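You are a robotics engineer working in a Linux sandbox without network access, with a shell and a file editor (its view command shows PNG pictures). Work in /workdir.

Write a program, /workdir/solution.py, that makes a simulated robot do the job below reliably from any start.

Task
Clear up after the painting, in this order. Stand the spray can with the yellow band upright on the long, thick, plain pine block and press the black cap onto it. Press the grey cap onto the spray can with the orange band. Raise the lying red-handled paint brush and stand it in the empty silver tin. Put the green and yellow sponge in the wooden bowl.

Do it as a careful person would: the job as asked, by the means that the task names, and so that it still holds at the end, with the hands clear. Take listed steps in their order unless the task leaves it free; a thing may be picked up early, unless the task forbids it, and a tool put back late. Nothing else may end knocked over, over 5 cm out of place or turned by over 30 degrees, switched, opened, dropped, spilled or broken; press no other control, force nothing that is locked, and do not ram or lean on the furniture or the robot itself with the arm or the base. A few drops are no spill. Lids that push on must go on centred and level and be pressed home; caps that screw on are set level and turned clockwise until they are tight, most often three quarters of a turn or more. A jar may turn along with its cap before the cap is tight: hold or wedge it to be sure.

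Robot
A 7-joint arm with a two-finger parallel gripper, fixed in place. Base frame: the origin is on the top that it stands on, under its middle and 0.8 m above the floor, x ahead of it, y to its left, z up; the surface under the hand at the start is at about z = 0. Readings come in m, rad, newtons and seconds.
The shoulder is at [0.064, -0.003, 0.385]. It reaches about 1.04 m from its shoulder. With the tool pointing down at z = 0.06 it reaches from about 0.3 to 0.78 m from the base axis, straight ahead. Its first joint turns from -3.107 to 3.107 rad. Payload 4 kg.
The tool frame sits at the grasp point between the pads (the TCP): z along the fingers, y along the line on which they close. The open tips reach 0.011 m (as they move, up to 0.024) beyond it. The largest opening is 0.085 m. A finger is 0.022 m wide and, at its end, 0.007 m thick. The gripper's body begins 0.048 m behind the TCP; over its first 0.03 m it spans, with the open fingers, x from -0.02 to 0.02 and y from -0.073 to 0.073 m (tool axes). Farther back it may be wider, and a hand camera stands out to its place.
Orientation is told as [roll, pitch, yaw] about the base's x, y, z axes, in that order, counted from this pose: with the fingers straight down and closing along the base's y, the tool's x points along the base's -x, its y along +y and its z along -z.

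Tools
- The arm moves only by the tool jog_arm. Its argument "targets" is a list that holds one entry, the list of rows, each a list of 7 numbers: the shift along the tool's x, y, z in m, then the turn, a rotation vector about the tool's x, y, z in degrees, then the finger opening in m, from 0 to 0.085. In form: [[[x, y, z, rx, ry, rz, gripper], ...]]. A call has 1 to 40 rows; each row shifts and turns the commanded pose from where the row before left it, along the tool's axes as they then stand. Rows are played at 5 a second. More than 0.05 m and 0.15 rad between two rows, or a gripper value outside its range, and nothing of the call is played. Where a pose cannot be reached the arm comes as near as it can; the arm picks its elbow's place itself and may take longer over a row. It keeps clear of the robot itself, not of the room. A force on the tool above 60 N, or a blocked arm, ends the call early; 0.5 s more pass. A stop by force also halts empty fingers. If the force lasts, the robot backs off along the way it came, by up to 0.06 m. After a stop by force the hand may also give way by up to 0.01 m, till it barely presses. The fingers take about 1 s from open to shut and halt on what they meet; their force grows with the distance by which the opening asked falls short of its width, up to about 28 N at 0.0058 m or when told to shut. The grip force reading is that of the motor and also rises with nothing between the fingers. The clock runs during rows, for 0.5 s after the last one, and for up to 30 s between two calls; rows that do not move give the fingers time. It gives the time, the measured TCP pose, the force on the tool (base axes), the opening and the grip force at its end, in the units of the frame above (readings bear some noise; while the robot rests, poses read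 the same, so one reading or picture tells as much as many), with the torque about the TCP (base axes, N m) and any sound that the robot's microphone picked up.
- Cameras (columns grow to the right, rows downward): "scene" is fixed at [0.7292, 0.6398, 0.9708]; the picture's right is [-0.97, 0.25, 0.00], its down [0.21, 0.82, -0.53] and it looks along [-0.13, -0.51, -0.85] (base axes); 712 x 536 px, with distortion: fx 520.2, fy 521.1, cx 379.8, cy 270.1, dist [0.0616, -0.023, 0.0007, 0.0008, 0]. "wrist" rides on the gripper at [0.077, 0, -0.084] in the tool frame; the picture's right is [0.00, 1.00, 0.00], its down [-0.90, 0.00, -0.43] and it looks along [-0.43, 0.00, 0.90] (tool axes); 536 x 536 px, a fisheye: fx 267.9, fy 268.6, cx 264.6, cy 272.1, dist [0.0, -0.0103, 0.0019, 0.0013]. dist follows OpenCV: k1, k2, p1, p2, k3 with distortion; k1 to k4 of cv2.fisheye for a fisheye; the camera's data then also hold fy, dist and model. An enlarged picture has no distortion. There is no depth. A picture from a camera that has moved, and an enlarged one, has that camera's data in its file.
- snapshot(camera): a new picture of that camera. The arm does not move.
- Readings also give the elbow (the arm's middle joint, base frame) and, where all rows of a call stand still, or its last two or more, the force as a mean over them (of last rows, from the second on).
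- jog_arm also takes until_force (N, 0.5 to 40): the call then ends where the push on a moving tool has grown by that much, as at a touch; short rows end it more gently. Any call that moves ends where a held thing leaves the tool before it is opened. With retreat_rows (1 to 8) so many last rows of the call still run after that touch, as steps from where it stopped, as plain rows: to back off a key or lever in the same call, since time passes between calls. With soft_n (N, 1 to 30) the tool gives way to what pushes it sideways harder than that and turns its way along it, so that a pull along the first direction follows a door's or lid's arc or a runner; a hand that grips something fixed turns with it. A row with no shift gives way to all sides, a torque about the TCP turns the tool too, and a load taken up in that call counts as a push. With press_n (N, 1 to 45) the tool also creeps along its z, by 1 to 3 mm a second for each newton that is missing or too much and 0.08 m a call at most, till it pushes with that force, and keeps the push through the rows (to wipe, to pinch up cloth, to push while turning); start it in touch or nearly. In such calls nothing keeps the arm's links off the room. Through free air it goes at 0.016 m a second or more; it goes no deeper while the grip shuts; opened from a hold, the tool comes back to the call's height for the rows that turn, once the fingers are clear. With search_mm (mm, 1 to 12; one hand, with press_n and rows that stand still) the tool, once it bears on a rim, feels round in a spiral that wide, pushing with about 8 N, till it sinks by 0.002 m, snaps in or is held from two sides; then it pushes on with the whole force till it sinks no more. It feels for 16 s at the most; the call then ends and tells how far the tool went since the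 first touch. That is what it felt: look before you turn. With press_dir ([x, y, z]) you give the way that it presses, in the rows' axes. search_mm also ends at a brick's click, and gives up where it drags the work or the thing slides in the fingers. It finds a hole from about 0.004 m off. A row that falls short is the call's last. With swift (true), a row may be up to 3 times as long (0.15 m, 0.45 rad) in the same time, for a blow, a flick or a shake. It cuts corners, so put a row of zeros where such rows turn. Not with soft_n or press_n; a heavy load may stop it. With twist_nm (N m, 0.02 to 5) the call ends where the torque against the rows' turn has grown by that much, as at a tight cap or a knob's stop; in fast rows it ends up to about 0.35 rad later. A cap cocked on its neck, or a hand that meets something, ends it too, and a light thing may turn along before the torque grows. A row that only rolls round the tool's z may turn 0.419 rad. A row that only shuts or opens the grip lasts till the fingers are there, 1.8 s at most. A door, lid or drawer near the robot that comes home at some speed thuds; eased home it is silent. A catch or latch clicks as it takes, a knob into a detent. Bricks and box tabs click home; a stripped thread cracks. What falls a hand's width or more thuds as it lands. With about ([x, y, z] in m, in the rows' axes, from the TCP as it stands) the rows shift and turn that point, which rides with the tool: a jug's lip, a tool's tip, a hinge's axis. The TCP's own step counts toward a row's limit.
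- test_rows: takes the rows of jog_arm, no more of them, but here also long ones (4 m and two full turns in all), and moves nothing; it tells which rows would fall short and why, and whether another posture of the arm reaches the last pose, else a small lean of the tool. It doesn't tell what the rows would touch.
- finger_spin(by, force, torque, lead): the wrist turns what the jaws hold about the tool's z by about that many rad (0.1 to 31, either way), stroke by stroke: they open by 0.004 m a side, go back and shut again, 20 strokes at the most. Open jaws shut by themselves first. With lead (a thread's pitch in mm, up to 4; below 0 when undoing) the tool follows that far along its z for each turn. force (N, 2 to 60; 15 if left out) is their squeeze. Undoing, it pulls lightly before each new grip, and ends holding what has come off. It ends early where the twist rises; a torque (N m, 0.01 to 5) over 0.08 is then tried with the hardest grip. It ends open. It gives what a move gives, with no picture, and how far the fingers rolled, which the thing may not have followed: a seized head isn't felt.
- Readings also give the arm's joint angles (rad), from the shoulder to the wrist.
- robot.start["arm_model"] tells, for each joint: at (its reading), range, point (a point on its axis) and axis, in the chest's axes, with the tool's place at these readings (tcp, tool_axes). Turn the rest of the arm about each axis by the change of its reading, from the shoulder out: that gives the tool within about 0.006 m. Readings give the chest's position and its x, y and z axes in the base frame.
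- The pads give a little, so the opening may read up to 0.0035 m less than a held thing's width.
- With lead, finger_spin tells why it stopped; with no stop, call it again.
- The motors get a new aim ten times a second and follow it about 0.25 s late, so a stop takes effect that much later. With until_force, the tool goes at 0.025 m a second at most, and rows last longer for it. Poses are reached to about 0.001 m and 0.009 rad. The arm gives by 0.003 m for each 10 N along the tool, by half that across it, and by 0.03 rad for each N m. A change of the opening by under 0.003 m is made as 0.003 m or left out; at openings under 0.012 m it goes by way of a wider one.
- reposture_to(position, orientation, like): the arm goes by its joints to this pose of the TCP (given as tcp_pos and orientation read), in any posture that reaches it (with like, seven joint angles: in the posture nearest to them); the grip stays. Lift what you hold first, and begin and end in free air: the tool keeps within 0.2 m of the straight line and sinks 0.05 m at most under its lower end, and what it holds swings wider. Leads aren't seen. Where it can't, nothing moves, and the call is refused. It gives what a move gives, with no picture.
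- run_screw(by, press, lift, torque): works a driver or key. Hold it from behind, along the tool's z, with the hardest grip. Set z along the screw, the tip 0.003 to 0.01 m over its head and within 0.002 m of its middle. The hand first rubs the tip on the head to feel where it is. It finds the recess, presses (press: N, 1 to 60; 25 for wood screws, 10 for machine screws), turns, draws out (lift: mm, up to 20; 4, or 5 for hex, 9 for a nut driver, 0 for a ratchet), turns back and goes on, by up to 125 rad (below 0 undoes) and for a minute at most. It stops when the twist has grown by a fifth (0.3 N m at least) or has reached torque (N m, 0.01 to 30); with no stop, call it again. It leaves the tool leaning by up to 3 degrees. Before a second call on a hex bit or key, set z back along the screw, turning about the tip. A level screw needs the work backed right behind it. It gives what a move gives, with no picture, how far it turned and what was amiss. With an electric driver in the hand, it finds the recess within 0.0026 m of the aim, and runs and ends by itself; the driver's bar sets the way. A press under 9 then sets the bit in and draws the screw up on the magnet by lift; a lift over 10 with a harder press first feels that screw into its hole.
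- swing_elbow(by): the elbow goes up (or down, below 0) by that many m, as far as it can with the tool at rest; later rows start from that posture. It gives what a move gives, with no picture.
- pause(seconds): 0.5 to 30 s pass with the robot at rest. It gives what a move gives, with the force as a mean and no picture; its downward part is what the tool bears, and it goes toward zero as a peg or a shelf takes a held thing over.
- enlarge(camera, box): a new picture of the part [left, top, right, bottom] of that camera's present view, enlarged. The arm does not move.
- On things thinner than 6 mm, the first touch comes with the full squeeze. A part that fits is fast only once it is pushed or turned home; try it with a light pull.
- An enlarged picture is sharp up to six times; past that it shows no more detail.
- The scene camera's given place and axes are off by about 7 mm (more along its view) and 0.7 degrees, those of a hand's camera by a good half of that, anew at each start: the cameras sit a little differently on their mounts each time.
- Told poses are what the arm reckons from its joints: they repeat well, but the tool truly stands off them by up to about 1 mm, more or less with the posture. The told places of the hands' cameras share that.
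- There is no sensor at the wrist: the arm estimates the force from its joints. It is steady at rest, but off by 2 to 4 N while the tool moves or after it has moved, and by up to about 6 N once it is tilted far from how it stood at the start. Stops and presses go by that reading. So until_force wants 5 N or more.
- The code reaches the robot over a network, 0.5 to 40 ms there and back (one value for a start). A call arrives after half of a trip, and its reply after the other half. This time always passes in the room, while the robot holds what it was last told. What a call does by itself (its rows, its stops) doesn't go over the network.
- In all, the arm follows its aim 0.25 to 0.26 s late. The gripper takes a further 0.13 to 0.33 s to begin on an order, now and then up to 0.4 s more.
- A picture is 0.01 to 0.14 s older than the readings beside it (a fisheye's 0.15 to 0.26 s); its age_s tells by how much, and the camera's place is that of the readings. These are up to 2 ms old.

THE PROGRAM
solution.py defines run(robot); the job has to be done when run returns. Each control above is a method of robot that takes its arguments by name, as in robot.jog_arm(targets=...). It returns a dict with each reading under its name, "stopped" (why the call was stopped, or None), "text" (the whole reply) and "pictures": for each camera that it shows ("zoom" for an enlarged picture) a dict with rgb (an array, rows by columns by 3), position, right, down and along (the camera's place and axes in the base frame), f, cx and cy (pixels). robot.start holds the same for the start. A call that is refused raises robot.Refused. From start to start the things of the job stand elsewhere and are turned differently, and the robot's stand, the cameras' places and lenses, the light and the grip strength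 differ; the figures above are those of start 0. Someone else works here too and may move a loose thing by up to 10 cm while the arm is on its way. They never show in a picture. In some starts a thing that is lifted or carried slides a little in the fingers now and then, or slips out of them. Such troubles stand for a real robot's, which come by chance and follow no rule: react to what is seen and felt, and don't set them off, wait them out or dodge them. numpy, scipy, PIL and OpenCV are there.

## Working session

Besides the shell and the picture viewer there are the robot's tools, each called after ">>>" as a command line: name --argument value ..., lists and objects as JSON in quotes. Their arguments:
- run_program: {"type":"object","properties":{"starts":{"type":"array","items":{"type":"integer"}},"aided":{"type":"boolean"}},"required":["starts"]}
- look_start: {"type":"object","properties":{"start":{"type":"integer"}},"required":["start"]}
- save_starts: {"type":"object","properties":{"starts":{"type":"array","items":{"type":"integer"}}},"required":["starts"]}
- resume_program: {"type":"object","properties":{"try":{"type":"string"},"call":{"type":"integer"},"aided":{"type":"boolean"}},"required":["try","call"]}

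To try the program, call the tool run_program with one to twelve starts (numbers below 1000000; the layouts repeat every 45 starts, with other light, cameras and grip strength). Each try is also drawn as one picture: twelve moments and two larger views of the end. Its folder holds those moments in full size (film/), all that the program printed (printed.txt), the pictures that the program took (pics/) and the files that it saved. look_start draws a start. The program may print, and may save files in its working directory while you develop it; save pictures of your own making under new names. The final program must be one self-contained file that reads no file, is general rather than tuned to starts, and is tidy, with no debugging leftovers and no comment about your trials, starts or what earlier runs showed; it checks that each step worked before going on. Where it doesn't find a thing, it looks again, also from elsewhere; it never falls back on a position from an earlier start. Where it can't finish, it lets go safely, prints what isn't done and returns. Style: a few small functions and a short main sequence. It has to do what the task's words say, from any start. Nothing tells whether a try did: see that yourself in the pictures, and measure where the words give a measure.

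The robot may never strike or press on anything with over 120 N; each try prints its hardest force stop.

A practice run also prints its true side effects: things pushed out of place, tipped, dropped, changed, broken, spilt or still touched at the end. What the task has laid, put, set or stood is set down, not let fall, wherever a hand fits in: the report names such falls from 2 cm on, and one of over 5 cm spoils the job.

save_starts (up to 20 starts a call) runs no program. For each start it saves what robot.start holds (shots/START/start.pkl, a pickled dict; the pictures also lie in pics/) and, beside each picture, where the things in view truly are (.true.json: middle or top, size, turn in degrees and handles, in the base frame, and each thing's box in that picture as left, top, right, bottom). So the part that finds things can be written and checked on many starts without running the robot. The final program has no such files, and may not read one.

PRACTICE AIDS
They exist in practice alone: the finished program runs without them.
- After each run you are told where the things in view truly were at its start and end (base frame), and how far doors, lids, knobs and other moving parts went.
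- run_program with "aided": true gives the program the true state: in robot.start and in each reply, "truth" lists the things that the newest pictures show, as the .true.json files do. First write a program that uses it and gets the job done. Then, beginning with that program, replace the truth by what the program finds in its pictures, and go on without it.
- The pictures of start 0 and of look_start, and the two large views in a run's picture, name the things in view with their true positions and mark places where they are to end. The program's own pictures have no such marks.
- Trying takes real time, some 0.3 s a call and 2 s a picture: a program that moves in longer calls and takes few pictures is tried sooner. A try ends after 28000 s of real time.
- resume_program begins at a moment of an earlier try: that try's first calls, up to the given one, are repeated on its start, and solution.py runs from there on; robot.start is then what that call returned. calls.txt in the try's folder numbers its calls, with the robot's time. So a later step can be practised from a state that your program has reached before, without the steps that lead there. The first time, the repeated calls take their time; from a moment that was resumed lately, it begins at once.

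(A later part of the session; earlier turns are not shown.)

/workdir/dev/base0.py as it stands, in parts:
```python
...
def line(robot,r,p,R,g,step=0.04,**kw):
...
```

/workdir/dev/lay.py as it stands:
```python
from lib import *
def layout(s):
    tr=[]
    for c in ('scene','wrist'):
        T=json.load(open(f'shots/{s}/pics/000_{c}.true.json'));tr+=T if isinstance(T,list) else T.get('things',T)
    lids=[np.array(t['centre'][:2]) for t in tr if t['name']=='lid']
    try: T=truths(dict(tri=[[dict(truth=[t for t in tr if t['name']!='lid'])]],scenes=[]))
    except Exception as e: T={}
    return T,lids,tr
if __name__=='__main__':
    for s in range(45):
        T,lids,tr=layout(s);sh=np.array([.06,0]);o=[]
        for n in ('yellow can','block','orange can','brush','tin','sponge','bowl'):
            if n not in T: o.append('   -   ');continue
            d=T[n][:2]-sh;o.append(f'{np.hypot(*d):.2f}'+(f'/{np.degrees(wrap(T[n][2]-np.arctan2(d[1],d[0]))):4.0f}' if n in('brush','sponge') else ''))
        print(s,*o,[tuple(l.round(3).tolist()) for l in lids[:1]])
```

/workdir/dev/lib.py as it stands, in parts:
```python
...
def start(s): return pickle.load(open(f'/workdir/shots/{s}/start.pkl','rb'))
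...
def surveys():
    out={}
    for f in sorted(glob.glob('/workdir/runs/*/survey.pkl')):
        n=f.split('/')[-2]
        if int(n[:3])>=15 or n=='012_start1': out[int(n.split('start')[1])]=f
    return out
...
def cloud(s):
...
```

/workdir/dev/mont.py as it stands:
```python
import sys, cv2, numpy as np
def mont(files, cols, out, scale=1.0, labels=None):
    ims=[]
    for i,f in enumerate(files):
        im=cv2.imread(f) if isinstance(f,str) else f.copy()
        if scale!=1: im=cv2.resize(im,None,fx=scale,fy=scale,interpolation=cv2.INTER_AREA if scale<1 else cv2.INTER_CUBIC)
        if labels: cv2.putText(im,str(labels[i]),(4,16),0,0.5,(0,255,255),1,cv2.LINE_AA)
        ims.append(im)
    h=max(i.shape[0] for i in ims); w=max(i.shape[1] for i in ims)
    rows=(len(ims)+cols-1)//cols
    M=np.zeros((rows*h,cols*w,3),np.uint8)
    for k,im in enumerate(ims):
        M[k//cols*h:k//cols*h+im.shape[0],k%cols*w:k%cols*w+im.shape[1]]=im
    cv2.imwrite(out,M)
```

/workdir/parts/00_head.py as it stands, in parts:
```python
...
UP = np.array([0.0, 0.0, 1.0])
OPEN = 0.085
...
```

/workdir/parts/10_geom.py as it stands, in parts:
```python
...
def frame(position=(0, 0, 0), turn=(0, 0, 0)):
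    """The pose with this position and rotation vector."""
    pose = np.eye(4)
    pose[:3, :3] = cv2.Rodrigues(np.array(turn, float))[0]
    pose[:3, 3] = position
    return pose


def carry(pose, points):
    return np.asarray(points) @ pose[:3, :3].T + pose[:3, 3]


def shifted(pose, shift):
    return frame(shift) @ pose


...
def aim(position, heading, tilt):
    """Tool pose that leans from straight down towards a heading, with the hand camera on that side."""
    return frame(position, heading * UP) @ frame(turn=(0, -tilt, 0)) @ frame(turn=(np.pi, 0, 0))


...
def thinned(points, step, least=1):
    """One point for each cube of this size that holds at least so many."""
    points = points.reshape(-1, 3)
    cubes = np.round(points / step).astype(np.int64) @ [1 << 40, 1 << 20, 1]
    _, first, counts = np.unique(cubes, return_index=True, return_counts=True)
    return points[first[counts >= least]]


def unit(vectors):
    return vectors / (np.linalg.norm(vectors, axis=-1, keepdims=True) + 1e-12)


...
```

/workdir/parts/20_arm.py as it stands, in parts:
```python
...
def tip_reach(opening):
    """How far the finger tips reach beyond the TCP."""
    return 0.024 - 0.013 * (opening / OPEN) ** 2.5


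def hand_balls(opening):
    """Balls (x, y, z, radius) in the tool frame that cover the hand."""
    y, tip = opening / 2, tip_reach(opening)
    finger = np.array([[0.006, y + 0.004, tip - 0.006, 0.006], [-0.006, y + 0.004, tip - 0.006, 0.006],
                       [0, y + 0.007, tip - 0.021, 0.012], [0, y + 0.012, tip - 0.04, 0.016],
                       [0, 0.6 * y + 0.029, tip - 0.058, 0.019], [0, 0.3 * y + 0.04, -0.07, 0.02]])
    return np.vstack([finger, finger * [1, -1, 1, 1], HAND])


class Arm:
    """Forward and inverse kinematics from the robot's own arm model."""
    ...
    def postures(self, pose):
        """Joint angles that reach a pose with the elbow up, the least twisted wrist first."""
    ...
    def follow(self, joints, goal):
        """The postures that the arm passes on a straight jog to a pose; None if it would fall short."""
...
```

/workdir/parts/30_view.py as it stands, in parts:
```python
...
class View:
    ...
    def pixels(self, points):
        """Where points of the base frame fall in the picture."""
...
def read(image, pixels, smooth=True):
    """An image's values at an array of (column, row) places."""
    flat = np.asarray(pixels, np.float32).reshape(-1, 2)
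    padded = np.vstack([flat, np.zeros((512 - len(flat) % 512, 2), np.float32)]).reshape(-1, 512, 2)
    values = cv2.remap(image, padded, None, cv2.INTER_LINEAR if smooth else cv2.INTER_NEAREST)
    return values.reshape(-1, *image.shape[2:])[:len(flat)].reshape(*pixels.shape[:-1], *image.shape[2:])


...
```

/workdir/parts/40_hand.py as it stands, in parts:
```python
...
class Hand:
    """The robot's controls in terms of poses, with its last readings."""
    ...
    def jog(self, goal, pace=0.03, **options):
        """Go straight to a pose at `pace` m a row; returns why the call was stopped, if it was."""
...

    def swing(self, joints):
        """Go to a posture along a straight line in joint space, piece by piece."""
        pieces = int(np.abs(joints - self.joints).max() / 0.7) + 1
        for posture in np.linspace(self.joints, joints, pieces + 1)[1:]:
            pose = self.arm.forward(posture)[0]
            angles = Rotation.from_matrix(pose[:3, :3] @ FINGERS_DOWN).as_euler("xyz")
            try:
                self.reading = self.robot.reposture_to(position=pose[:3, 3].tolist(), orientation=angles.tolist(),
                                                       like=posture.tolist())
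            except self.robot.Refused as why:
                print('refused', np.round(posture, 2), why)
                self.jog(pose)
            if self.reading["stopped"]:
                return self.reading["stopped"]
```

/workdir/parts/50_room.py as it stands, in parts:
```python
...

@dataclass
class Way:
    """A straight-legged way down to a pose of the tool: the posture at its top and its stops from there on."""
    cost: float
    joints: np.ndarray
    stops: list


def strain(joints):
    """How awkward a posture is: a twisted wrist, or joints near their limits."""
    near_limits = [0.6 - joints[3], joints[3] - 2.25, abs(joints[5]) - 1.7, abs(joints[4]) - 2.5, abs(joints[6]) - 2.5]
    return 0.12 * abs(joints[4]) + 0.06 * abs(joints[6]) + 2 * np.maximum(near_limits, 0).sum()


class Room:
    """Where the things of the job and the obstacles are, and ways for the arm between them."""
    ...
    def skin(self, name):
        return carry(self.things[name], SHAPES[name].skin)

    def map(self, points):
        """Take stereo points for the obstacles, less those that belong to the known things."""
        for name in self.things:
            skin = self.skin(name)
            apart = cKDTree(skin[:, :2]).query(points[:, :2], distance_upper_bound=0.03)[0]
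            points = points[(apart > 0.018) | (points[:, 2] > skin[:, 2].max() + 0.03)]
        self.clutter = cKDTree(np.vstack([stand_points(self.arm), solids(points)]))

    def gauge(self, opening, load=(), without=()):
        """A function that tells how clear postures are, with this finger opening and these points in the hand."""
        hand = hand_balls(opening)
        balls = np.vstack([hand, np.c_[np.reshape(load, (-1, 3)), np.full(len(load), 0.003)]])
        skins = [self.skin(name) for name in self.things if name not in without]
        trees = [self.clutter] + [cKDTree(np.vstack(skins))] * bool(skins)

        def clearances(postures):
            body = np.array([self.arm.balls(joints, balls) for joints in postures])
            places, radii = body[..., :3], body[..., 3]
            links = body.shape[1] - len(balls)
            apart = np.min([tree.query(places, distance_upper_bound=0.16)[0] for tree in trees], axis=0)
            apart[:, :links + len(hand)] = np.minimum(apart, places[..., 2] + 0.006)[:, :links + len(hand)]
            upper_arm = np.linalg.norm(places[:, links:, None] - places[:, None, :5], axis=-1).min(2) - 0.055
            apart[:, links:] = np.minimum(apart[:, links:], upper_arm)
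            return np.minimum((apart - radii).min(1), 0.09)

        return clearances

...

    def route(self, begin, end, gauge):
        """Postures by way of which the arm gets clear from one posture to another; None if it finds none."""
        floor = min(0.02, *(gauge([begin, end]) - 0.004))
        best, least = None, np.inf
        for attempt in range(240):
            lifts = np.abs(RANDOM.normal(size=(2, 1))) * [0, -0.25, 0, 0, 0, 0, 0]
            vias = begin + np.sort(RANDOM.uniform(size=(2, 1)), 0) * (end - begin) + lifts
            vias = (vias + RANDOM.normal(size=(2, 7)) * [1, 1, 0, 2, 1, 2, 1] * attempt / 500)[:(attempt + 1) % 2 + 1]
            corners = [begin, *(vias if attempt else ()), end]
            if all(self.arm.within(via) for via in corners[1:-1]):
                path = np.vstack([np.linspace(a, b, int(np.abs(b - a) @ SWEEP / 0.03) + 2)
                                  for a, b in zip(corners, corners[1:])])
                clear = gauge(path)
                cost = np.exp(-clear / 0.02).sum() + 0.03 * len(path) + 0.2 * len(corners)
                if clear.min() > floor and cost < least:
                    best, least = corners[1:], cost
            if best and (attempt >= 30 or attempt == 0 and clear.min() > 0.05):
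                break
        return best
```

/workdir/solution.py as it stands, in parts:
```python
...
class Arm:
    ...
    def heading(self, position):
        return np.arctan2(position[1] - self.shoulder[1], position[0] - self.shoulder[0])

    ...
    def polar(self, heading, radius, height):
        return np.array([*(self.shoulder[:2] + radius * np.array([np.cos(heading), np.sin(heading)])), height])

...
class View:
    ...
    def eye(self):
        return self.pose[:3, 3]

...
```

```bash
cd /workdir && python - <<'E'
import re
p='parts/50_room.py';s=open(p).read()
a=s.index("@dataclass\nclass Way");b=s.index("def strain")
s=s[:a]+'''@dataclass
class Way:
    """A way down to a pose of the tool: the posture at its top, and its stops as shifts from that pose."""
    cost: float
    pose: np.ndarray
    joints: np.ndarray
    stops: list


'''+s[b:]
a=s.index("    def gauge(");b=s.index("    def route(")
s=s[:a]+'''    def gauge(self, opening, name=None, held=None, host=None):
        """A function that tells how clear postures are. The named thing is no obstacle; `held` is its pose in the
        hand, if it is there, and it may touch its `host`."""
        hand = hand_balls(opening)
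        load = np.zeros((0, 3)) if held is None else carry(held, thinned(SHAPES[name].skin, 0.014))
        balls = np.vstack([hand, np.c_[load, np.full(len(load), 0.002)]])
        trees = [(cKDTree(self.skin(other)), other == host) for other in self.things if other != name]

        def clearances(postures):
            body = np.array([self.arm.balls(joints, balls) for joints in postures])
            places, links, robot = body[..., :3], body.shape[1] - len(balls), body.shape[1] - len(load)
            apart = self.clutter.query(places, distance_upper_bound=0.16)[0]
            for tree, touched in trees:
                part = np.s_[:, :robot if touched else None]
                apart[part] = np.minimum(apart[part], tree.query(places[part], distance_upper_bound=0.16)[0])
            upper_arm = np.linalg.norm(places[:, links:, None] - places[:, None, :5], axis=-1).min(2) - 0.055
            apart[:, links:] = np.minimum(apart[:, links:], upper_arm)
            bench = places[..., 2] + 0.02 * (body[..., 3] < 0.013)
            return np.minimum((np.minimum(apart, bench) - body[..., 3]).min(1), 0.09)

        return clearances

    def way_to(self, poses, rise, gauge, limit=np.inf):
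        """The best way to one of these (price, tool pose), of which the last `rise` goes straight down; or None."""
        ends = [(price + strain(joints), joints, pose) for price, pose in poses for joints in self.arm.postures(pose)]
        best = None
        for price, joints, pose in sorted(ends, key=lambda end: end[0]):
            at_end = gauge([joints])[0] if price < limit else 0
            if at_end < 0.002 or price + np.exp(-at_end / 0.012) > limit:
                continue
            descent = self.arm.follow(joints, shifted(pose, rise * UP))
            back = unit(-pose[:3, 2] * [1, 1, 0] + 1e-3 * UP)
            for detour, away in enumerate((UP, unit(UP + back), unit(0.2 * UP + back)) if descent else ()):
                approach = self.arm.follow(descent[-1], shifted(pose, rise * UP + 0.08 * away))
                clear = gauge([joints] + descent + approach) if approach else np.zeros(1)
                cost = price + 0.1 * detour + np.exp(-clear.min() / 0.012) + np.exp(-clear / 0.02).mean()
                if clear.min() > 0.002 and clear[-1] > 0.012 and cost < limit:
                    stops = [rise * UP + far * away for far in (0.08, 0.04)]
                    stops += [height * UP for height in np.linspace(rise, 0, int(rise / 0.055) + 2)]
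                    best, limit = Way(cost, pose, approach[-1], stops), cost
                    if clear.min() >= at_end - 0.001:
                        break
        return best

'''+s[b:]
open(p,'w').write(s)
E
cat > parts/60_plan.py <<'E'


# ---------------------------------------------------------------- grips and seats

@dataclass
class Grip:
    """A way to hold a thing: its price, the tool's pose in the thing's frame, and the opening before and in the hold."""
    price: float
    pose: np.ndarray
    wide: float
    width: float
    squeeze: float = 0.0


def spins(count):
    return [frame(turn=angle * UP) for angle in np.arange(count) * 2 * np.pi / count]


def low_grip(x, tilt, width, spare):
    """Tool pose that pinches a flat thing at x with the finger tips just clear of the bench."""
    reach = tip_reach(width)
    height = reach * np.cos(tilt) + 0.011 * abs(np.sin(tilt)) + spare
    return aim((x - (reach - 0.012) * np.sin(tilt), 0, height), 0, tilt)


def grips_for(name):
    if name.endswith("can"):
        return [Grip(abs(tilt - 1.2), aim((-0.005, 0, 0.105), 0, tilt), OPEN, 0.066) for tilt in (1.2, 1.05, 1.4)]
    if name.endswith("cap"):
        return [Grip(2 * tilt, aim((0, 0, 0.029 + 0.02 * tilt), 0, tilt), OPEN, 0.066) for tilt in (0, 0.2, 0.45)]
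    if name == "brush":
        return [Grip(0.6 * abs(tilt - 0.1), low_grip(-0.07, tilt, 0.03, 0.002) @ roll, 0.055, 0.029)
                for tilt in (0, 0.2, 0.4, -0.2, 0.6, 0.8) for roll in spins(2)]
    across = [Grip(0.3 * tilt, low_grip(-0.015 * tilt, tilt, 0.045, 0.005), 0.08, 0.06, 0.045)
              for tilt in (0, 0.25, 0.5, 0.75, 1.0)]
    return across + [Grip(1.5, frame(turn=np.pi / 2 * UP) @ low_grip(0, tilt, 0.07, 0.005), OPEN, 0.09, 0.07)
                     for tilt in (0.5, 0.75, 1.0)]


def seats_for(name):
    """Poses of a thing in the frame of what takes it, each with a price."""
    if name.endswith("can"):
        seats = [(20 * abs(x), frame((x, 0, 0.038)), np.eye(4)) for x in (0, 0.03, -0.03)]
    elif name.endswith("cap"):
        seats = [(0, frame((0, 0, 0.147)), np.eye(4))]
    elif name == "brush":
        seats = [(0, frame((0, 0, 0.113)), frame((0.0085, 0, 0), (0, np.pi / 2, 0)) @ frame((0, 0, -0.017)))]
    else:
        seats = [(abs(tilt), frame((0, 0, 0.018 + 0.02 * abs(tilt))), frame(turn=(0, tilt, 0))) for tilt in (0, 0.25, -0.25)]
    return [(price, place @ spin @ lean) for price, place, lean in seats for spin in spins(24)]


RISES = {"can": (0.1, 0.03), "cap": (0.06, 0.05), "brush": (0.04, 0.12), "sponge": (0.05, 0.06)}


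def way_to_take(room, name, pose, grip, limit=np.inf):
    poses = [(grip.price, pose @ spin @ grip.pose) for spin in spins(SHAPES[name].symmetry or 24)]
    return room.way_to(poses, RISES[name.split()[-1]][0], room.gauge(grip.wide, name), limit)


def way_to_put(room, name, held, opening, host, goals, limit=np.inf):
    poses = [(price, goal @ np.linalg.inv(held)) for price, goal in goals]
    return room.way_to(poses, RISES[name.split()[-1]][1], room.gauge(opening, name, held, host), limit)


def plan_move(room, name, pose, host, goals, limit=np.inf):
    """The best grip with which a thing gets from a pose to one of the goals, and the ways to take it and to put it."""
    best = None
    for grip in grips_for(name):
        take = way_to_take(room, name, pose, grip, limit)
        put = take and way_to_put(room, name, np.linalg.inv(grip.pose), min(grip.wide, grip.width + 0.012), host, goals,
                                  limit - take.cost)
        if put:
            best, limit = (grip, take, put), take.cost + put.cost
    return best
E
cat > dev/plan0.py <<'E'
from lay import *
from multiprocessing import Pool
cv2.setNumThreads(1)
JOBS=[('yellow can','block'),('black cap','yellow can'),('grey cap','orange can'),('brush','tin'),('sponge','bowl')]
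def room_of(s,real):
    arm=Arm(start(s));R=Room(arm)
    if real: P,T=cloud(s)
    else: T=layout(s)[0]
    for n,p in T.items(): R.things[n]=frame((p[0],p[1],0),(0,0,p[2] if SHAPES[n].symmetry else 0))
    if real: R.map(np.vstack([p[(r<0.68)|((r<0.9)&(p[:,2]>0.07))] for p,r in P]))
    return R
def one(a):
    s,real=a;R=room_of(s,real);out=[]
    for n,h in JOBS:
        if h not in R.things: out.append('?');continue
        if n not in R.things: R.things[n]=frame((.4,0,0)) if n=='grey cap' else frame((.33,.1,0))
        t=time.time();B=plan_move(R,n,R.things[n],h,[(p,R.things[h]@g) for p,g in seats_for(n)])
        if B:
            g,a,b=B;gi=[i for i,x in enumerate(grips_for(n)) if np.allclose(x.pose,g.pose)][0]
            o=f'g{gi:<2} {a.cost:.1f}+{b.cost:.1f}'
            if real:
                r=R.route(a.joints,b.joints,R.gauge(g.width,n,np.linalg.inv(g.pose)));o+=f' r{len(r) if r else "X"}'
            R.things[n]=b.pose@np.linalg.inv(g.pose)
        else: o='NONE       '
        out.append(o+f' {time.time()-t:2.0f}s')
    return s,out
if __name__=='__main__':
    real=sys.argv[1]=='real';S=[int(x) for x in sys.argv[2:]] or (list(surveys()) if real else range(45))
    for s,out in Pool(2).imap(one,[(s,real) for s in S]): print(f'{s:2}',' | '.join(out),flush=True)
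E
time python dev/plan0.py real
```

```text
 1 g0  0.1+0.3 r1  1s | g1  1.0+0.4 r2  2s | g0  1.1+0.5 r2  2s | g1  0.4+0.6 r2  4s | g2  0.6+0.9 r2  3s
 2 g0  0.1+0.3 r1  2s | g1  1.0+0.4 r1  1s | g0  0.3+0.5 r2  2s | g1  0.4+0.4 r1  2s | NONE         0s
 0 g0  0.1+0.2 r1  2s | g0  0.4+0.5 r2  2s | g0  0.2+0.5 r2  1s | g1  0.4+0.4 r1  2s | NONE         1s
10 g0  0.1+0.3 r1  1s | g0  0.2+0.5 r2  1s | g1  0.6+0.5 r2  2s | g3  0.5+0.3 r2  2s | NONE         0s
13 g0  0.1+0.4 r1  1s | g1  1.0+0.4 r2  2s | g0  0.2+0.5 r2  2s | g1  0.4+0.4 r1  2s | NONE         1s
18 g0  0.1+0.4 r1  2s | g1  1.1+0.5 r2  2s | g0  0.3+0.5 r1  1s | g7  0.4+0.5 r2  2s | NONE         1s
22 g0  0.1+0.3 r1  2s | g0  0.4+0.5 r1  1s | g0  0.2+0.5 r1  1s | g1  0.6+0.4 r2  2s | NONE         0s
41 g0  0.4+0.3 r2  2s | g1  1.1+0.4 r2  2s | g1  0.8+0.5 r2  6s | g1  0.3+0.3 r2  1s | g3  0.7+1.5 r3  7s
44 g0  0.1+0.7 r3  2s | g1  1.0+0.5 r1  1s | g0  0.2+0.5 r1  1s | g1  0.3+0.3 r2  2s | g1  0.4+1.8 r2  3s
real	1m3.652s
user	1m46.524s
sys	0m7.332s
```

```bash
cd /workdir && sed -i 's/frame((0.0085, 0, 0), (0, np.pi \/ 2, 0)) @ frame((0, 0, -0.017))/frame((-0.0085, 0, 0), (0, np.pi \/ 2, 0))/' parts/60_plan.py && cat > dev/plan1.py <<'E'
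from plan0 import *
s=int(sys.argv[1]);n=sys.argv[2];h=dict(JOBS)[n];R=room_of(s,True)
for i,g in enumerate(grips_for(n)):
    a=way_to_take(R,n,R.things[n],g);b=way_to_put(R,n,np.linalg.inv(g.pose),min(g.wide,g.width+.012),h,[(p,R.things[h]@x) for p,x in seats_for(n)])
    ga=R.gauge(g.wide,n);E=[(round(float(ga([q])[0]),3),round(float(strain(q)),2)) for sp in spins(SHAPES[n].symmetry or 24) for q in R.arm.postures(R.things[n]@sp@g.pose)]
    gb=R.gauge(min(g.wide,g.width+.012),n,np.linalg.inv(g.pose),h);F=[round(float(gb([q])[0]),3) for p,x in seats_for(n) for q in R.arm.postures(R.things[h]@x@g.pose)]
    print(i,a and round(a.cost,2),b and round(b.cost,2),sorted(E)[::-1][:4],sorted(F)[::-1][:3])
E
python dev/plan1.py 0 sponge; python dev/plan1.py 22 sponge; python dev/plan1.py 13 'black cap'
```

```text
0 None None [] [0.008, 0.008, 0.008]
1 None None [] [0.003, 0.003, 0.003]
2 0.43 None [(0.034, 0.63), (0.034, 0.13)] [0.002, 0.002, 0.002]
3 0.65 None [(0.032, 0.31), (0.032, 0.26)] [0.008, 0.008, 0.007]
4 0.75 None [(0.025, 0.22), (0.024, 0.35)] [0.001, 0.001, 0.001]
5 2.89 None [(0.01, 0.68), (0.009, 1.24)] [-0.001, -0.001, -0.001]
6 2.81 None [(0.004, 0.42), (0.004, 0.27)] [-0.005, -0.005, -0.005]
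7 2.95 None [(0.004, 0.31), (0.004, 0.28)] [-0.01, -0.01, -0.01]
0 None None [] [-0.008, -0.009, -0.009]
1 None None [] [0.003, -0.0, -0.0]
2 0.39 None [(0.034, 0.95), (0.034, 0.09)] [0.001, 0.0, 0.0]
3 0.63 None [(0.032, 0.33), (0.032, 0.24)] [-0.001, -0.004, -0.005]
4 1.35 None [(0.005, 0.11), (0.004, 1.03)] [0.001, 0.001, 0.0]
5 None None [] [-0.008, -0.008, -0.008]
6 None None [] [-0.005, -0.005, -0.005]
7 None None [] [-0.01, -0.01, -0.01]
0 None None [] []
1 1.0 0.43 [(0.041, 0.78), (0.041, 0.76), (0.041, 0.66), (0.041, 0.64)] [0.017, 0.017, 0.017]
2 1.3 0.37 [(0.045, 0.83), (0.045, 0.52), (0.043, 1.2), (0.043, 0.38)] [0.02, 0.02, 0.02]
```

```bash
cd /workdir && cat > dev/plan2.py <<'E'
from plan0 import *
R=room_of(13,True);a=R.arm;print(a.shoulder,a.lengths,a.limits.T,R.things['black cap'][:3,3])
a.limits=a.limits*2
print(a.postures(R.things['black cap']@grips_for('black cap')[0].pose))
for s in (0,22):
  R=room_of(s,True);n='sponge';h='bowl';a=R.arm
  for g in grips_for(n)[:5]:
    op=min(g.wide,g.width+.012);held=np.linalg.inv(g.pose);gb=R.gauge(op,n,held,h)
    C=[(gb([q])[0],q) for p,x in seats_for(n) for q in a.postures(R.things[h]@x@g.pose)];c,q=max(C,key=lambda t:t[0])
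    hb=hand_balls(op);load=carry(held,thinned(SHAPES[n].skin,.014));B=a.balls(q,np.vstack([hb,np.c_[load,np.full(len(load),.002)]]))
    d1,i1=R.clutter.query(B[:,:3]);d1-=B[:,3];d2=(cKDTree(R.skin(h)).query(B[:,:3])[0]-B[:,3])[:13+len(hb)]
    print(s,round(c,3),'clutter',d1.min().round(3),d1.argmin()-13,R.clutter.data[i1[d1.argmin()]]-R.things[h][:3,3],'bowl',d2.min().round(3),d2.argmin()-13,len(hb))
E
python dev/plan2.py
```

```text
[0.06  0.    0.385] [0.421 0.314 0.31 ] [[-3.054 -2.199 -3.054  0.035 -3.054 -2.042 -3.054]
 [ 3.054  2.199  3.054  2.531  3.054  2.042  3.054]] [0.297 0.057 0.   ]
[array([ 0.236,  0.922,  0.   ,  2.516,  0.   , -0.296, -0.237]), array([ 0.236,  0.922,  0.   ,  2.516, -3.141,  0.296,  2.905])]
0 0.008 clutter 0.016 22 [-0.022 -0.001  0.215] bowl 0.008 3 26
0 0.003 clutter 0.021 20 [-0.022 -0.001  0.215] bowl 0.003 9 26
0 0.002 clutter 0.022 23 [-0.053  0.021  0.228] bowl 0.002 9 26
0 0.008 clutter 0.012 20 [-0.022 -0.001  0.215] bowl 0.008 3 26
0 0.001 clutter 0.028 20 [-0.022 -0.001  0.215] bowl 0.001 3 26
22 -0.008 clutter -0.008 16 [0.013 0.008 0.212] bowl 0.006 9 26
22 0.003 clutter 0.003 25 [ 0.022 -0.016  0.214] bowl 0.003 3 26
22 0.001 clutter 0.001 25 [ 0.022 -0.016  0.214] bowl 0.002 3 26
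22 -0.001 clutter -0.001 23 [0.011 0.03  0.234] bowl 0.008 3 26
22 0.001 clutter 0.001 20 [0.012 0.003 0.204] bowl 0.001 3 26
```

```bash
cd /workdir && python - <<'E'
p='parts/60_plan.py';s=open(p).read()
s=s.replace("[Grip(2 * tilt, aim((0, 0, 0.029 + 0.02 * tilt), 0, tilt), OPEN, 0.066) for tilt in (0, 0.2, 0.45)]","[Grip(5 * tilt, aim((0, 0, 0.029 + 0.02 * tilt), 0, tilt), OPEN, 0.066) for tilt in (0, 0.1, 0.25, 0.45)]")
a=s.index("    across = [");b=s.index("def seats_for")
s=s[:a]+'''    across = [Grip(0.3 * tilt, low_grip(-0.015 * tilt, tilt, 0.045, 0.005) @ roll, 0.08, 0.06, 0.045)
              for tilt in (0.5, 0.25, 0, 0.75, 1.0) for roll in spins(2)]
    return across + [Grip(1.5, frame(turn=np.pi / 2 * UP) @ low_grip(0, tilt, 0.07, 0.005), OPEN, 0.09, 0.07)
                     for tilt in (0.5, 0.75, 1.0)]


'''+s[b:]
s=s.replace('"sponge": (0.05, 0.06)','"sponge": (0.05, 0.05)').replace("grip.width + 0.012","grip.width + 0.008")
open(p,'w').write(s)
p='parts/20_arm.py';s=open(p).read()
s=s.replace("[0, y + 0.007, tip - 0.021, 0.012], [0, y + 0.012, tip - 0.04, 0.016]","[0, y + 0.004, tip - 0.022, 0.012], [0, y + 0.009, tip - 0.042, 0.015]")
open(p,'w').write(s)
E
sed -i 's/g.width+.012/g.width+.008/' dev/plan1.py dev/plan2.py; time python dev/plan0.py real
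```

```text
 1 g0  0.1+0.3 r1  2s | g1  1.2+0.5 r1  1s | g0  1.1+0.5 r2  2s | g1  0.4+0.6 r2  3s | g0  0.6+0.8 r2  4s
 2 g0  0.1+0.3 r1  2s | g1  1.2+0.5 r1  1s | g0  0.3+0.5 r2  2s | g1  0.4+0.4 r1  2s | NONE         0s
 0 g0  0.1+0.2 r1  2s | g0  0.4+0.5 r2  2s | g0  0.2+0.5 r2  2s | g1  0.4+0.4 r1  2s | g1  0.5+1.0 r2  2s
10 g0  0.1+0.3 r1  1s | g0  0.2+0.5 r2  1s | g1  0.6+0.6 r1  3s | g3  0.4+0.3 r2  2s | NONE         1s
13 g0  0.1+0.4 r1  1s | g1  1.2+0.5 r1  1s | g0  0.2+0.5 r2  2s | g1  0.4+0.4 r1  3s | g1  0.5+1.4 r2  3s
18 g0  0.1+0.4 r2  2s | g1  1.3+0.5 r3  2s | g0  0.3+0.6 r1  1s | g7  0.4+0.5 r2  2s | g1  0.5+1.2 r2  3s
22 g0  0.1+0.3 r1  2s | g0  0.4+0.5 r1  1s | g0  0.2+0.6 r1  1s | g1  0.5+0.4 r2  3s | g1  0.5+1.4 r2  3s
41 g0  0.4+0.3 r1  2s | g1  1.3+0.5 r2  2s | g1  0.9+0.7 r2  5s | g1  0.3+0.3 r2  2s | g0  0.6+1.4 r3  6s
44 g0  0.1+0.7 r3  4s | g1  1.2+0.6 r1  1s | g0  0.2+0.5 r1  1s | g1  0.3+0.3 r2  3s | g1  0.5+1.0 r1  4s
real	0m52.590s
user	1m37.767s
sys	0m0.485s
```

```bash
cd /workdir && time python dev/plan0.py true
```

```text
 0 g0  0.1+0.2  0s | g0  0.4+0.5  1s | g0  0.2+0.5  1s | g1  0.4+0.3  0s | g1  0.5+0.7  2s
 1 g0  0.1+0.3  0s | g0  0.4+0.5  1s | NONE         0s | g1  0.4+0.3  0s | g1  0.5+0.7  2s
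 2 g0  0.1+0.3  0s | g0  0.4+0.5  1s | g0  0.4+0.5  1s | g1  0.4+0.3  0s | g10 1.8+1.2  1s
 3 g0  0.2+0.3  0s | g0  0.4+0.5  1s | g0  0.1+0.6  1s | g2  0.3+0.5  1s | g1  0.5+0.7  2s
 4 g0  0.2+0.2  0s | g0  0.4+0.5  1s | g0  0.1+0.5  1s | g1  0.4+0.3  0s | g6  1.1+1.0  1s
 5 g0  0.1+0.3  0s | g0  0.4+0.5  1s | g0  0.1+0.6  1s | NONE         0s | g10 1.8+1.1  1s
 6 g0  0.1+0.3  0s | g0  0.4+0.5  1s | g0  0.2+0.5  1s | g1  0.4+0.3  0s | g4  0.2+0.6  4s
 7 g0  0.1+0.4  0s | g1  1.0+0.9  1s | g0  0.1+0.5  1s | g1  0.4+0.3  0s | g1  0.5+0.7  2s
 8 g0  0.1+0.3  0s | g0  0.4+0.5  1s | g0  0.1+0.6  1s | g1  0.3+0.3  0s | g6  0.6+0.9  2s
 9 g0  0.1+0.2  0s | g0  0.4+0.6  1s | g0  0.1+0.5  1s | g7  1.0+0.4  1s | g6  0.5+0.8  1s
10 g0  0.1+0.3  1s | g0  0.4+0.5  1s | g0  0.3+0.5  1s | g3  0.4+0.3  1s | g2  0.5+0.7  3s
11 g0  0.1+0.4  0s | g0  0.4+0.5  1s | g0  0.1+0.6  1s | g1  0.4+0.3  1s | g10 1.8+1.2  1s
12 g0  0.4+0.3  0s | g0  0.4+0.5  1s | g0  0.1+0.6  1s | g3  0.6+0.3  1s | g0  0.4+0.8  1s
13 g0  0.1+0.4  1s | g0  0.4+0.5  1s | g0  0.2+0.5  1s | g1  0.4+0.3  0s | g2  0.3+0.7  4s
14 g0  0.2+0.3  0s | g0  0.4+0.5  1s | g0  0.1+0.5  1s | g0  0.3+0.5  0s | g0  0.4+0.7  2s
15 g0  0.1+0.3  0s | g0  0.4+0.5  1s | g0  1.3+0.5  1s | g1  0.3+0.4  0s | g10 1.8+1.2  0s
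16 g0  0.1+0.3  0s | g0  0.4+0.5  1s | g0  0.1+0.6  1s | g0  0.3+0.5  1s | NONE         0s
17 g0  0.1+0.1  0s | g0  0.4+0.6  1s | g0  0.1+0.6  1s | g1  0.4+0.3  0s | g7  1.5+0.8  1s
18 g0  0.1+0.3  0s | g0  1.2+0.5  1s | g0  0.1+0.6  1s | g7  0.4+0.4  0s | g2  0.4+0.6  3s
19 g0  0.2+0.2  0s | g0  0.4+0.5  1s | g0  0.4+0.6  1s | g0  0.3+0.5  0s | g0  0.6+1.0  1s
20 g0  0.1+0.1  0s | g0  0.4+0.6  1s | g0  0.1+0.5  1s | g1  0.4+0.3  0s | g0  0.4+0.8  1s
21 g0  0.1+0.5  0s | g2  3.1+0.6  0s | g3  4.6+0.6  0s | g1  0.4+0.3  0s | g5  0.2+0.6  4s
22 g0  0.1+0.3  0s | g0  0.5+0.5  1s | NONE         0s | g1  0.5+0.4  0s | g1  0.5+0.7  1s
23 g0  0.3+0.3  1s | g0  0.4+0.5  1s | g0  0.1+0.6  1s | g0  0.3+0.6  0s | g10 1.8+1.2  0s
24 g0  0.1+0.1  0s | g1  1.0+0.5  1s | g0  0.1+0.6  1s | g0  0.5+0.5  0s | NONE         0s
25 g0  0.2+0.4  0s | g0  0.4+0.5  1s | g0  0.3+0.5  1s | g1  0.4+0.3  0s | g10 1.8+1.1  1s
26 g0  0.2+0.3  0s | g0  0.4+0.5  1s | NONE         0s | g1  0.4+0.3  1s | g10 1.7+1.2  1s
27 g0  0.2+0.2  0s | g0  0.4+0.6  1s | g0  0.1+0.6  1s | g7  0.5+0.5  0s | g6  0.7+0.8  2s
28 g0  0.1+0.2  0s | g0  0.4+0.6  1s | g0  0.1+0.6  1s | g6  0.5+1.2  0s | g10 1.7+1.1  1s
29 g0  0.1+0.3  0s | g0  0.4+0.5  1s | g0  0.1+0.5  1s | g1  0.4+0.4  1s | g10 1.7+1.1  1s
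30 g0  0.1+0.4  0s | g0  0.4+0.7  1s | g0  0.3+0.5  1s | g1  0.4+0.3  0s | g0  0.4+0.7  1s
31 g0  0.1+0.4  0s | g0  1.0+0.5  1s | g0  1.5+0.5  1s | g1  0.4+0.3  0s | g4  0.2+0.6  5s
32 g0  0.1+0.3  0s | g0  0.4+0.5  1s | g0  0.1+0.6  1s | g7  1.1+1.1  0s | g6  0.4+0.8  0s
33 g0  0.1+0.4  0s | g0  0.4+0.8  1s | g0  0.1+0.5  1s | g3  0.4+0.5  0s | g5  0.3+0.6  5s
34 g0  0.1+0.3  0s | g0  0.4+0.5  1s | g0  0.1+0.5  1s | g1  0.3+0.3  0s | g0  0.4+0.7  1s
35 g0  0.1+0.3  0s | g0  0.4+0.5  1s | g0  0.3+0.5  1s | g3  0.4+0.3  1s | g3  0.5+0.6  3s
36 g0  0.2+0.5  0s | g0  0.4+0.5  1s | g0  0.1+0.5  1s | g1  0.4+0.3  1s | g6  1.2+0.9  1s
37 g0  0.2+0.3  0s | g0  0.4+0.5  1s | g0  0.1+0.5  1s | g3  0.4+0.3  0s | g0  0.4+0.7  1s
38 g0  0.1+0.3  0s | g0  0.4+0.5  1s | g0  0.1+0.6  1s | g2  0.3+0.5  0s | g10 1.7+1.1  1s
39 g0  0.1+0.2  0s | g0  0.4+0.5  1s | g0  0.1+0.5  1s | g7  1.1+0.3  0s | g1  0.5+0.7  2s
40 g0  0.1+0.4  0s | g0  0.4+0.7  1s | g0  0.1+0.6  1s | g1  0.8+0.3  0s | g1  0.5+0.7  2s
41 g0  0.1+0.3  0s | g0  0.7+0.5  1s | g0  0.1+0.6  1s | g1  0.3+0.3  0s | g2  0.3+0.6  3s
42 g0  0.1+0.1  0s | g0  0.4+0.6  1s | g0  0.2+0.6  1s | NONE         0s | NONE         0s
43 g0  0.1+0.3  0s | g0  0.4+0.5  1s | g0  0.1+0.5  1s | g6  0.4+0.7  0s | g2  0.2+0.6  2s
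44 g0  0.1+0.7  0s | g0  0.4+0.5  1s | g0  0.1+0.5  1s | g1  0.3+0.3  0s | g2  0.3+0.6  2s
real	1m30.276s
user	2m53.233s
sys	0m0.124s
```

```bash
cd /workdir && python - <<'E'
import sys;sys.path.insert(0,'dev')
from lib import *
mont([cv2.imread(f'shots/{s}/pics/000_scene.png') for s in (42,16,24,5)],2,'view/a.png')
E
cat > dev/plan1.py <<'E'
from plan0 import *
s=int(sys.argv[1]);n=sys.argv[2];h=dict(JOBS)[n];R=room_of(s,s in surveys())
if n in('brush','sponge'): R.things['yellow can']=R.things['block']@frame((0,0,.038))
if n=='sponge': del R.things['brush']
for i,g in enumerate(grips_for(n)):
    a=way_to_take(R,n,R.things[n],g);b=way_to_put(R,n,np.linalg.inv(g.pose),min(g.wide,g.width+.008),h,[(p,R.things[h]@x) for p,x in seats_for(n)])
    ga=R.gauge(g.wide,n);E=[(round(float(ga([q])[0]),3),round(float(strain(q)),2)) for sp in spins(SHAPES[n].symmetry or 24) for q in R.arm.postures(R.things[n]@sp@g.pose)]
    gb=R.gauge(min(g.wide,g.width+.008),n,np.linalg.inv(g.pose),h);F=[round(float(gb([q])[0]),3) for p,x in seats_for(n) for q in R.arm.postures(R.things[h]@x@g.pose)]
    print(i,a and round(a.cost,2),b and round(b.cost,2),sorted(E)[::-1][:4],sorted(F)[::-1][:3])
E
python dev/plan1.py 5 brush; python dev/plan1.py 42 brush;python dev/plan1.py 2 sponge; python dev/plan1.py 10 sponge
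```

```text
0 1.97 0.54 [(0.007, 0.77)] [0.022, 0.022, 0.022]
1 2.01 0.29 [(0.007, 0.81)] [0.022, 0.022, 0.022]
2 None 0.53 [(-0.003, 1.57), (-0.003, 0.37)] [0.022, 0.022, 0.022]
3 None 0.3 [(-0.003, 1.55), (-0.003, 0.38)] [0.023, 0.022, 0.022]
4 None 0.52 [(-0.011, 0.91), (-0.011, 0.24)] [0.022, 0.022, 0.022]
5 None 0.31 [(-0.011, 0.92), (-0.011, 0.23)] [0.023, 0.022, 0.022]
6 None 0.57 [] [0.022, 0.022, 0.022]
7 None 0.29 [] [0.022, 0.022, 0.022]
8 None 0.5 [(-0.012, 0.47), (-0.013, 0.28)] [0.022, 0.022, 0.022]
9 None 0.37 [(-0.012, 0.5), (-0.013, 0.25)] [0.023, 0.022, 0.022]
10 None 0.47 [(-0.011, 0.61), (-0.011, 0.48)] [0.022, 0.022, 0.022]
11 None 0.37 [(-0.011, 0.65), (-0.011, 0.43)] [0.022, 0.022, 0.022]
0 None 0.57 [] [0.022, 0.022, 0.022]
1 None 0.31 [] [0.022, 0.022, 0.022]
2 None 0.54 [] [0.022, 0.022, 0.022]
3 None 0.32 [] [0.022, 0.022, 0.022]
4 None 0.52 [] [0.022, 0.022, 0.022]
5 None 0.34 [] [0.022, 0.022, 0.022]
6 None 0.6 [] [0.022, 0.022, 0.022]
7 None 0.32 [] [0.022, 0.022, 0.022]
8 None 0.51 [] [0.022, 0.022, 0.022]
9 None 0.51 [] [0.022, 0.022, 0.022]
10 None 0.62 [] [0.022, 0.022, 0.022]
11 None 0.32 [] [0.022, 0.022, 0.022]
0 None None [] [-0.0, -0.0, -0.0]
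1 None 1.32 [] [0.007, 0.007, 0.007]
2 None None [] [-0.005, -0.005, -0.005]
3 None 1.53 [] [0.008, 0.008, 0.007]
4 None None [] [0.005, 0.005, -0.002]
5 None None [] [0.005, 0.005, -0.002]
6 None None [] [-0.001, -0.001, -0.001]
7 None 1.66 [] [0.012, 0.012, 0.012]
8 None None [] [0.005, 0.005, 0.005]
9 None 1.51 [] [0.005, 0.005, 0.005]
10 1.76 None [(0.031, 1.29), (0.031, 0.07)] [-0.006, -0.006, -0.007]
11 1.78 None [(0.031, 1.21), (0.03, 0.09)] [-0.002, -0.002, -0.002]
12 1.79 None [(0.025, 0.04)] [-0.01, -0.01, -0.01]
0 0.41 None [(0.034, 0.75), (0.034, 0.11)] [-0.0, -0.0, -0.0]
1 0.5 None [(0.034, 0.66), (0.034, 0.2)] [0.007, 0.006, 0.004]
2 0.48 None [(0.034, 0.27)] [-0.018, -0.019, -0.02]
3 1.0 None [(0.034, 0.79)] [0.007, 0.006, 0.004]
4 None None [] [-0.023, -0.024, -0.024]
5 None None [] [-0.023, -0.024, -0.024]
6 0.6 None [(0.033, 0.35), (0.033, 0.22)] [-0.001, -0.001, -0.001]
7 0.87 None [(0.017, 0.29), (0.017, 0.27)] [0.002, 0.002, -0.0]
8 None None [(-0.029, 1.08), (-0.029, 0.11)] [0.005, 0.004, 0.004]
9 None 1.55 [(-0.029, 0.89), (-0.029, 0.3)] [0.005, 0.004, 0.004]
10 None None [] [-0.012, -0.012, -0.017]
11 None None [] [-0.002, -0.002, -0.003]
12 None None [] [-0.01, -0.01, -0.01]
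```

View /workdir/view/a.png

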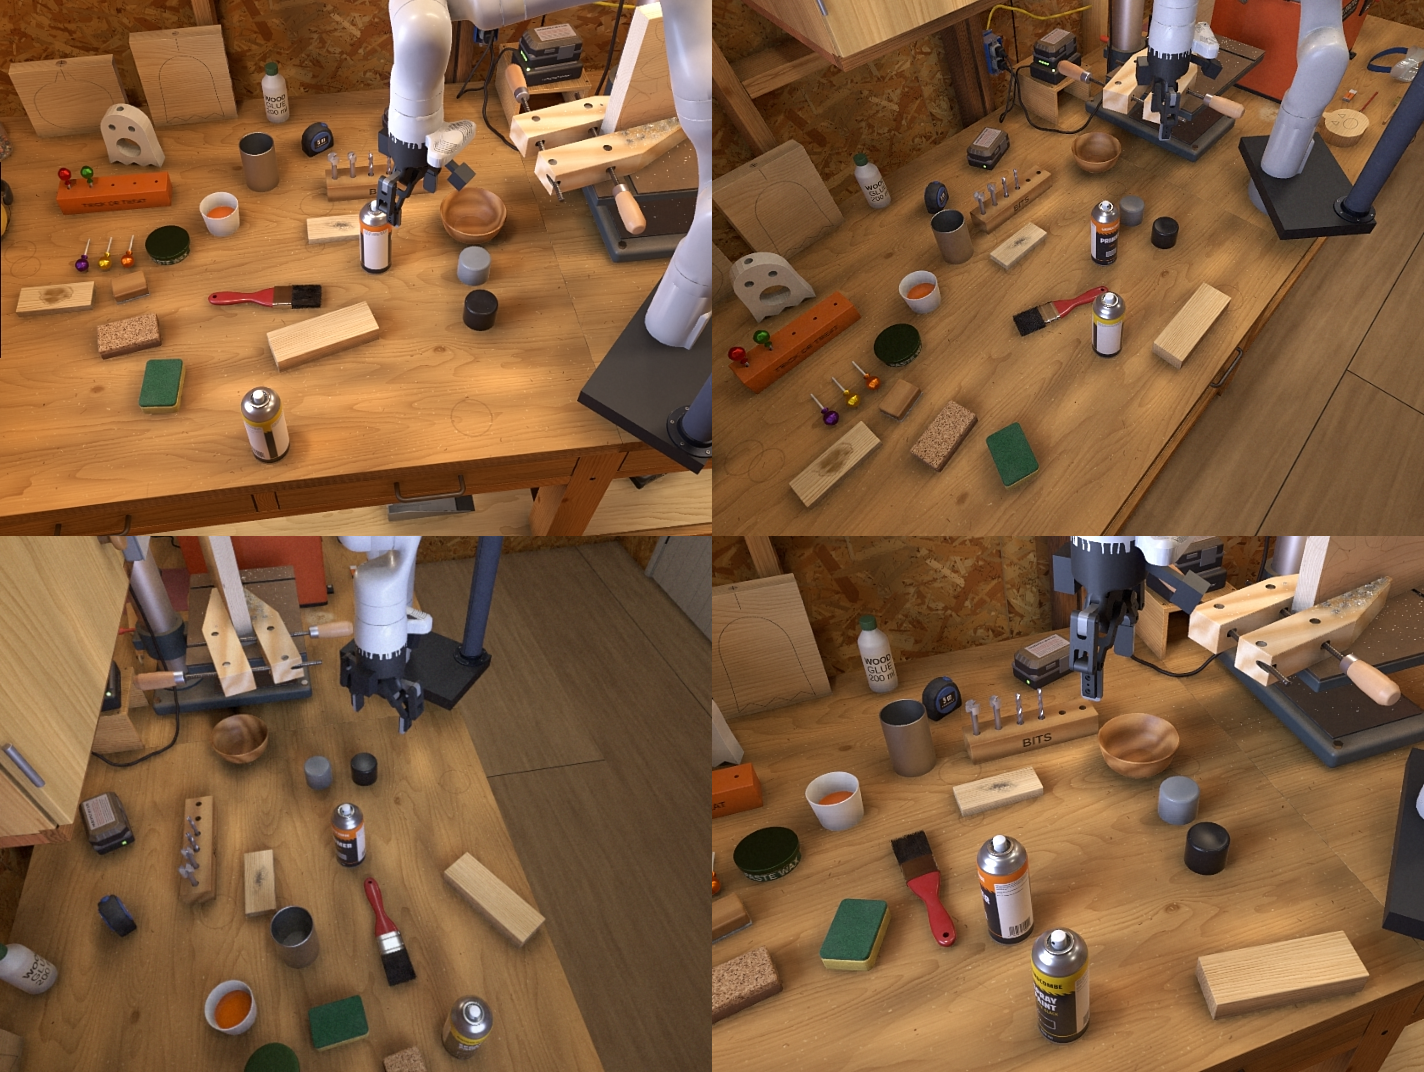

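```bash
cd /workdir && python - <<'E'
p='parts/40_hand.py';s=open(p).read()
s=s.replace('''    def swing(self''','''    def grip(self, opening):
        self.asked = opening
        self.reading = self.robot.jog_arm(targets=[[[0.0] * 6 + [opening]] * 2])

    def swing(self''')
open(p,'w').write(s)
E
cat > dev/drag.py <<'E'


def run(robot):
    h=Hand(robot);a=h.arm
    def truth(n):
        T=robot.snapshot(camera='scene')['truth'];t=[t for t in T if t['name']==n]
        if not t: T=robot.snapshot(camera='wrist')['truth'];t=[t for t in T if t['name']==n]
        t=t[0];yaw=np.radians(t.get('yaw',0))
        if n=='sponge':
            c=np.array(t['corners'])[:,:2];e=max((c[1]-c[0],c[2]-c[1]),key=np.linalg.norm);yaw=np.arctan2(e[1],e[0])
        return np.array(t['centre']),yaw
    def st(l): print(l,np.round(h.pose[:3,3],3),np.round(h.reading['ft_force'],1),round(h.opening,4),h.reading['grasp_force'],h.reading['stopped'])
    c,yaw=truth('sponge');az=a.heading(c);print(c,yaw,az)
    tilt=0.9;op=0.05;d=np.array([np.cos(az),np.sin(az),0])
    G=frame((c[0],c[1],0.026),az*UP)@low_grip(0,tilt,op,0)
    h.jog(shifted(h.pose,(0.45-h.pose[2,3])*UP));h.swing(a.postures(aim(a.polar(az,.6,.4),az,tilt))[0]);h.grip(op)
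    h.jog(shifted(G,0.12*UP));h.jog(shifted(G,0.02*UP));c2,_=truth('sponge');G=shifted(G,(c2-c)*[1,1,0]);h.jog(shifted(G,0.02*UP));st('above')
    h.jog(G,pace=.005);st('pressed');print(truth('sponge'));robot.snapshot(camera='wrist')
    for k in range(1,4):
        h.jog(shifted(G,-0.04*k*d),pace=.008);st('drag');print(truth('sponge'))
    robot.snapshot(camera='wrist')
    h.jog(shifted(h.pose,0.1*UP));print(truth('sponge'))
    h.jog(shifted(h.pose,0.25*UP))
    c,yaw=truth('paint brush');print(c,yaw)
    B=frame((c[0],c[1],0),yaw*UP);g=low_grip(-0.035,-0.5,0.022,0.002)@spins(2)[1];G=B@g
    h.swing(a.postures(shifted(G,0.3*UP-.1*d))[0]);h.grip(.055);h.jog(shifted(G,0.1*UP));h.jog(shifted(G,0.04*UP))
    c,yaw=truth('paint brush');G=frame((c[0],c[1],0),yaw*UP)@g;h.jog(shifted(G,0.04*UP));h.jog(G,until_force=8);st('at');robot.snapshot(camera='wrist')
    h.grip(0);st('shut');h.jog(shifted(G,0.05*UP),until_force=8);st('lift');print(truth('paint brush'));robot.snapshot(camera='wrist')
    h.jog(shifted(G,0.15*UP));robot.pause(seconds=3);print(truth('paint brush'));robot.snapshot(camera='wrist')
E
cat parts/[0-9]*.py dev/drag.py > solution.py; python -c "import solution"
```

```text
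(no output)
```

>>> run_program --starts '[42]' --aided true

```text
start 42: the program ran to its end; ended at 51 s after 41 calls; force stops 0; side effects: paint brush is still touched; picture: runs/017_start42/film.png
truly, at the start (base frame, m): black spray paint can middle [0.499, 0.577, 0.089], turned 57.0 degrees; pine offcut middle [0.569, 0.357, 0.019], turned -120.0 degrees; gray primer spray can middle [0.612, 0.143, 0.089], turned -21.0 degrees; paint brush middle [0.725, 0.352, 0.008], turned -141.0 degrees; brush tin middle [0.969, 0.11, 0.055], turned 65.0 degrees; sponge middle [0.728, 0.615, 0.016]; wooden candy bowl middle [0.509, -0.055, 0.031], turned 43.0 degrees; lid middle [0.368, 0.127, 0.026], turned -135.0 degrees; lid middle [0.438, 0.043, 0.026], turned -135.0 degrees; front clamp handle middle [0.24, -0.096, 0.24], turned to -0.0 degrees (shut -288.0, open 3600.0)
truly, at the end (base frame, m): black spray paint can middle [0.499, 0.577, 0.089], turned 57.0 degrees; pine offcut middle [0.569, 0.357, 0.019], turned -120.0 degrees; gray primer spray can middle [0.612, 0.143, 0.089], turned -21.0 degrees; paint brush middle [0.726, 0.352, 0.159], turned -140.0 degrees; brush tin middle [0.969, 0.11, 0.055], turned 65.0 degrees; sponge middle [0.64, 0.532, 0.016]; wooden candy bowl middle [0.509, -0.055, 0.031], turned 43.0 degrees; paint cup middle [0.94, 0.262, 0.03], turned -135.0 degrees; wax tin lid middle [0.976, 0.382, 0.025], turned -135.0 degrees; wax tin middle [0.976, 0.382, 0.013], turned -135.0 degrees; sanding block middle [0.863, 0.58, 0.015], turned -125.0 degrees; felt polishing block middle [0.954, 0.502, 0.014], turned -120.0 degrees; marked pine slat middle [0.728, 0.12, 0.01], turned -135.0 degrees; lollipop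 middle [1.035, 0.437, 0.008], turned -135.0 degrees; large forstner bit middle [0.813, 0.036, 0.058], turned -135.0 degrees; lollipop middle [1.067, 0.469, 0.008], turned -135.0 degrees
truly, parts that move: front clamp handle turns from -288 (shut) to 3600 (open) degrees: -0 at the start, -0 to -0 on the way, -0 at the end; marking drawer slides from 0 (shut) to 360 (open) mm: 0 at the start, 0 to 0 on the way, 0 at the end; sanding drawer slides from 0 (shut) to 360 (open) mm: 0 at the start, 0 to 0 on the way, 0 at the end
[0.728 0.615 0.016] 2.2697959408338977 0.7442678261878678
above [0.722 0.611 0.067] [-0.9 -0.8 -1.2] 0.0503 0.0 None
pressed [0.723 0.611 0.049] [-2.3  0.   4.2] 0.0503 0.2 None
(array([0.728, 0.615, 0.016]), np.float64(2.2697959408338977))
drag [0.695 0.584 0.048] [-0.8  2.2  4.3] 0.0503 0.3 None
(array([0.703, 0.591, 0.016]), np.float64(2.252567030195473))
drag [0.664 0.556 0.048] [0.1 0.5 4.2] 0.0503 0.2 None
(array([0.673, 0.563, 0.017]), np.float64(2.2541875722822327))
drag [0.636 0.529 0.048] [-0.3  1.1  5.7] 0.0503 0.3 None
(array([0.644, 0.536, 0.017]), np.float64(2.2612427838495885))
(array([0.64 , 0.532, 0.016]), np.float64(2.245537269018449))
[0.725 0.352 0.008] -2.4609142453120048
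at [0.748 0.371 0.028] [-0.7 -0.5  1.1] 0.0551 0.1 None
shut [0.748 0.371 0.028] [-0.4 -0.5  1.1] 0.0233 27.8 None
lift [0.748 0.37  0.078] [-1.   0.8 -0.6] 0.0233 27.7 None
(array([0.725, 0.352, 0.058]), np.float64(-2.4609142453120048))
(array([0.726, 0.352, 0.159]), np.float64(-2.443460952792061))
```

```bash
cd /workdir && cat > dev/plan3.py <<'E'
from plan0 import *
ims=[]
for s in (10,2,13,22):
    R=room_of(s,True);b=R.things['bowl'][:3,3];D=load(s)
    P=R.clutter.data-b;P=P[(np.abs(P[:,:2]).max(1)<.3)&(P[:,2]<.5)];P=np.vstack([P]+[R.skin(n)-b for n in R.things])
    im=np.zeros((500,500,3),np.uint8);o=np.argsort(P[:,2]);col=cv2.applyColorMap(np.clip(P[:,2]/.35*255,0,255).astype(np.uint8),cv2.COLORMAP_TURBO)[:,0]
    for i in o: cv2.circle(im,(int(250-P[i,1]*830),int(250-P[i,0]*830)),2,col[i].tolist(),-1)
    cv2.circle(im,(250,250),58,(255,255,255),1);sh=R.arm.shoulder-b;cv2.line(im,(250,250),(int(250-sh[1]*830),int(250-sh[0]*830)),(255,255,255),1)
    v=min([t[0] for t in D['V']],key=lambda v:np.linalg.norm(v.pixels(b+.1*UP)-268))
    ims+=[im,cv2.resize(v.rgb[:,:,::-1],(500,500))]
mont(ims,4,'view/a.png')
E
python dev/plan3.py
```

```text
(no output)
```

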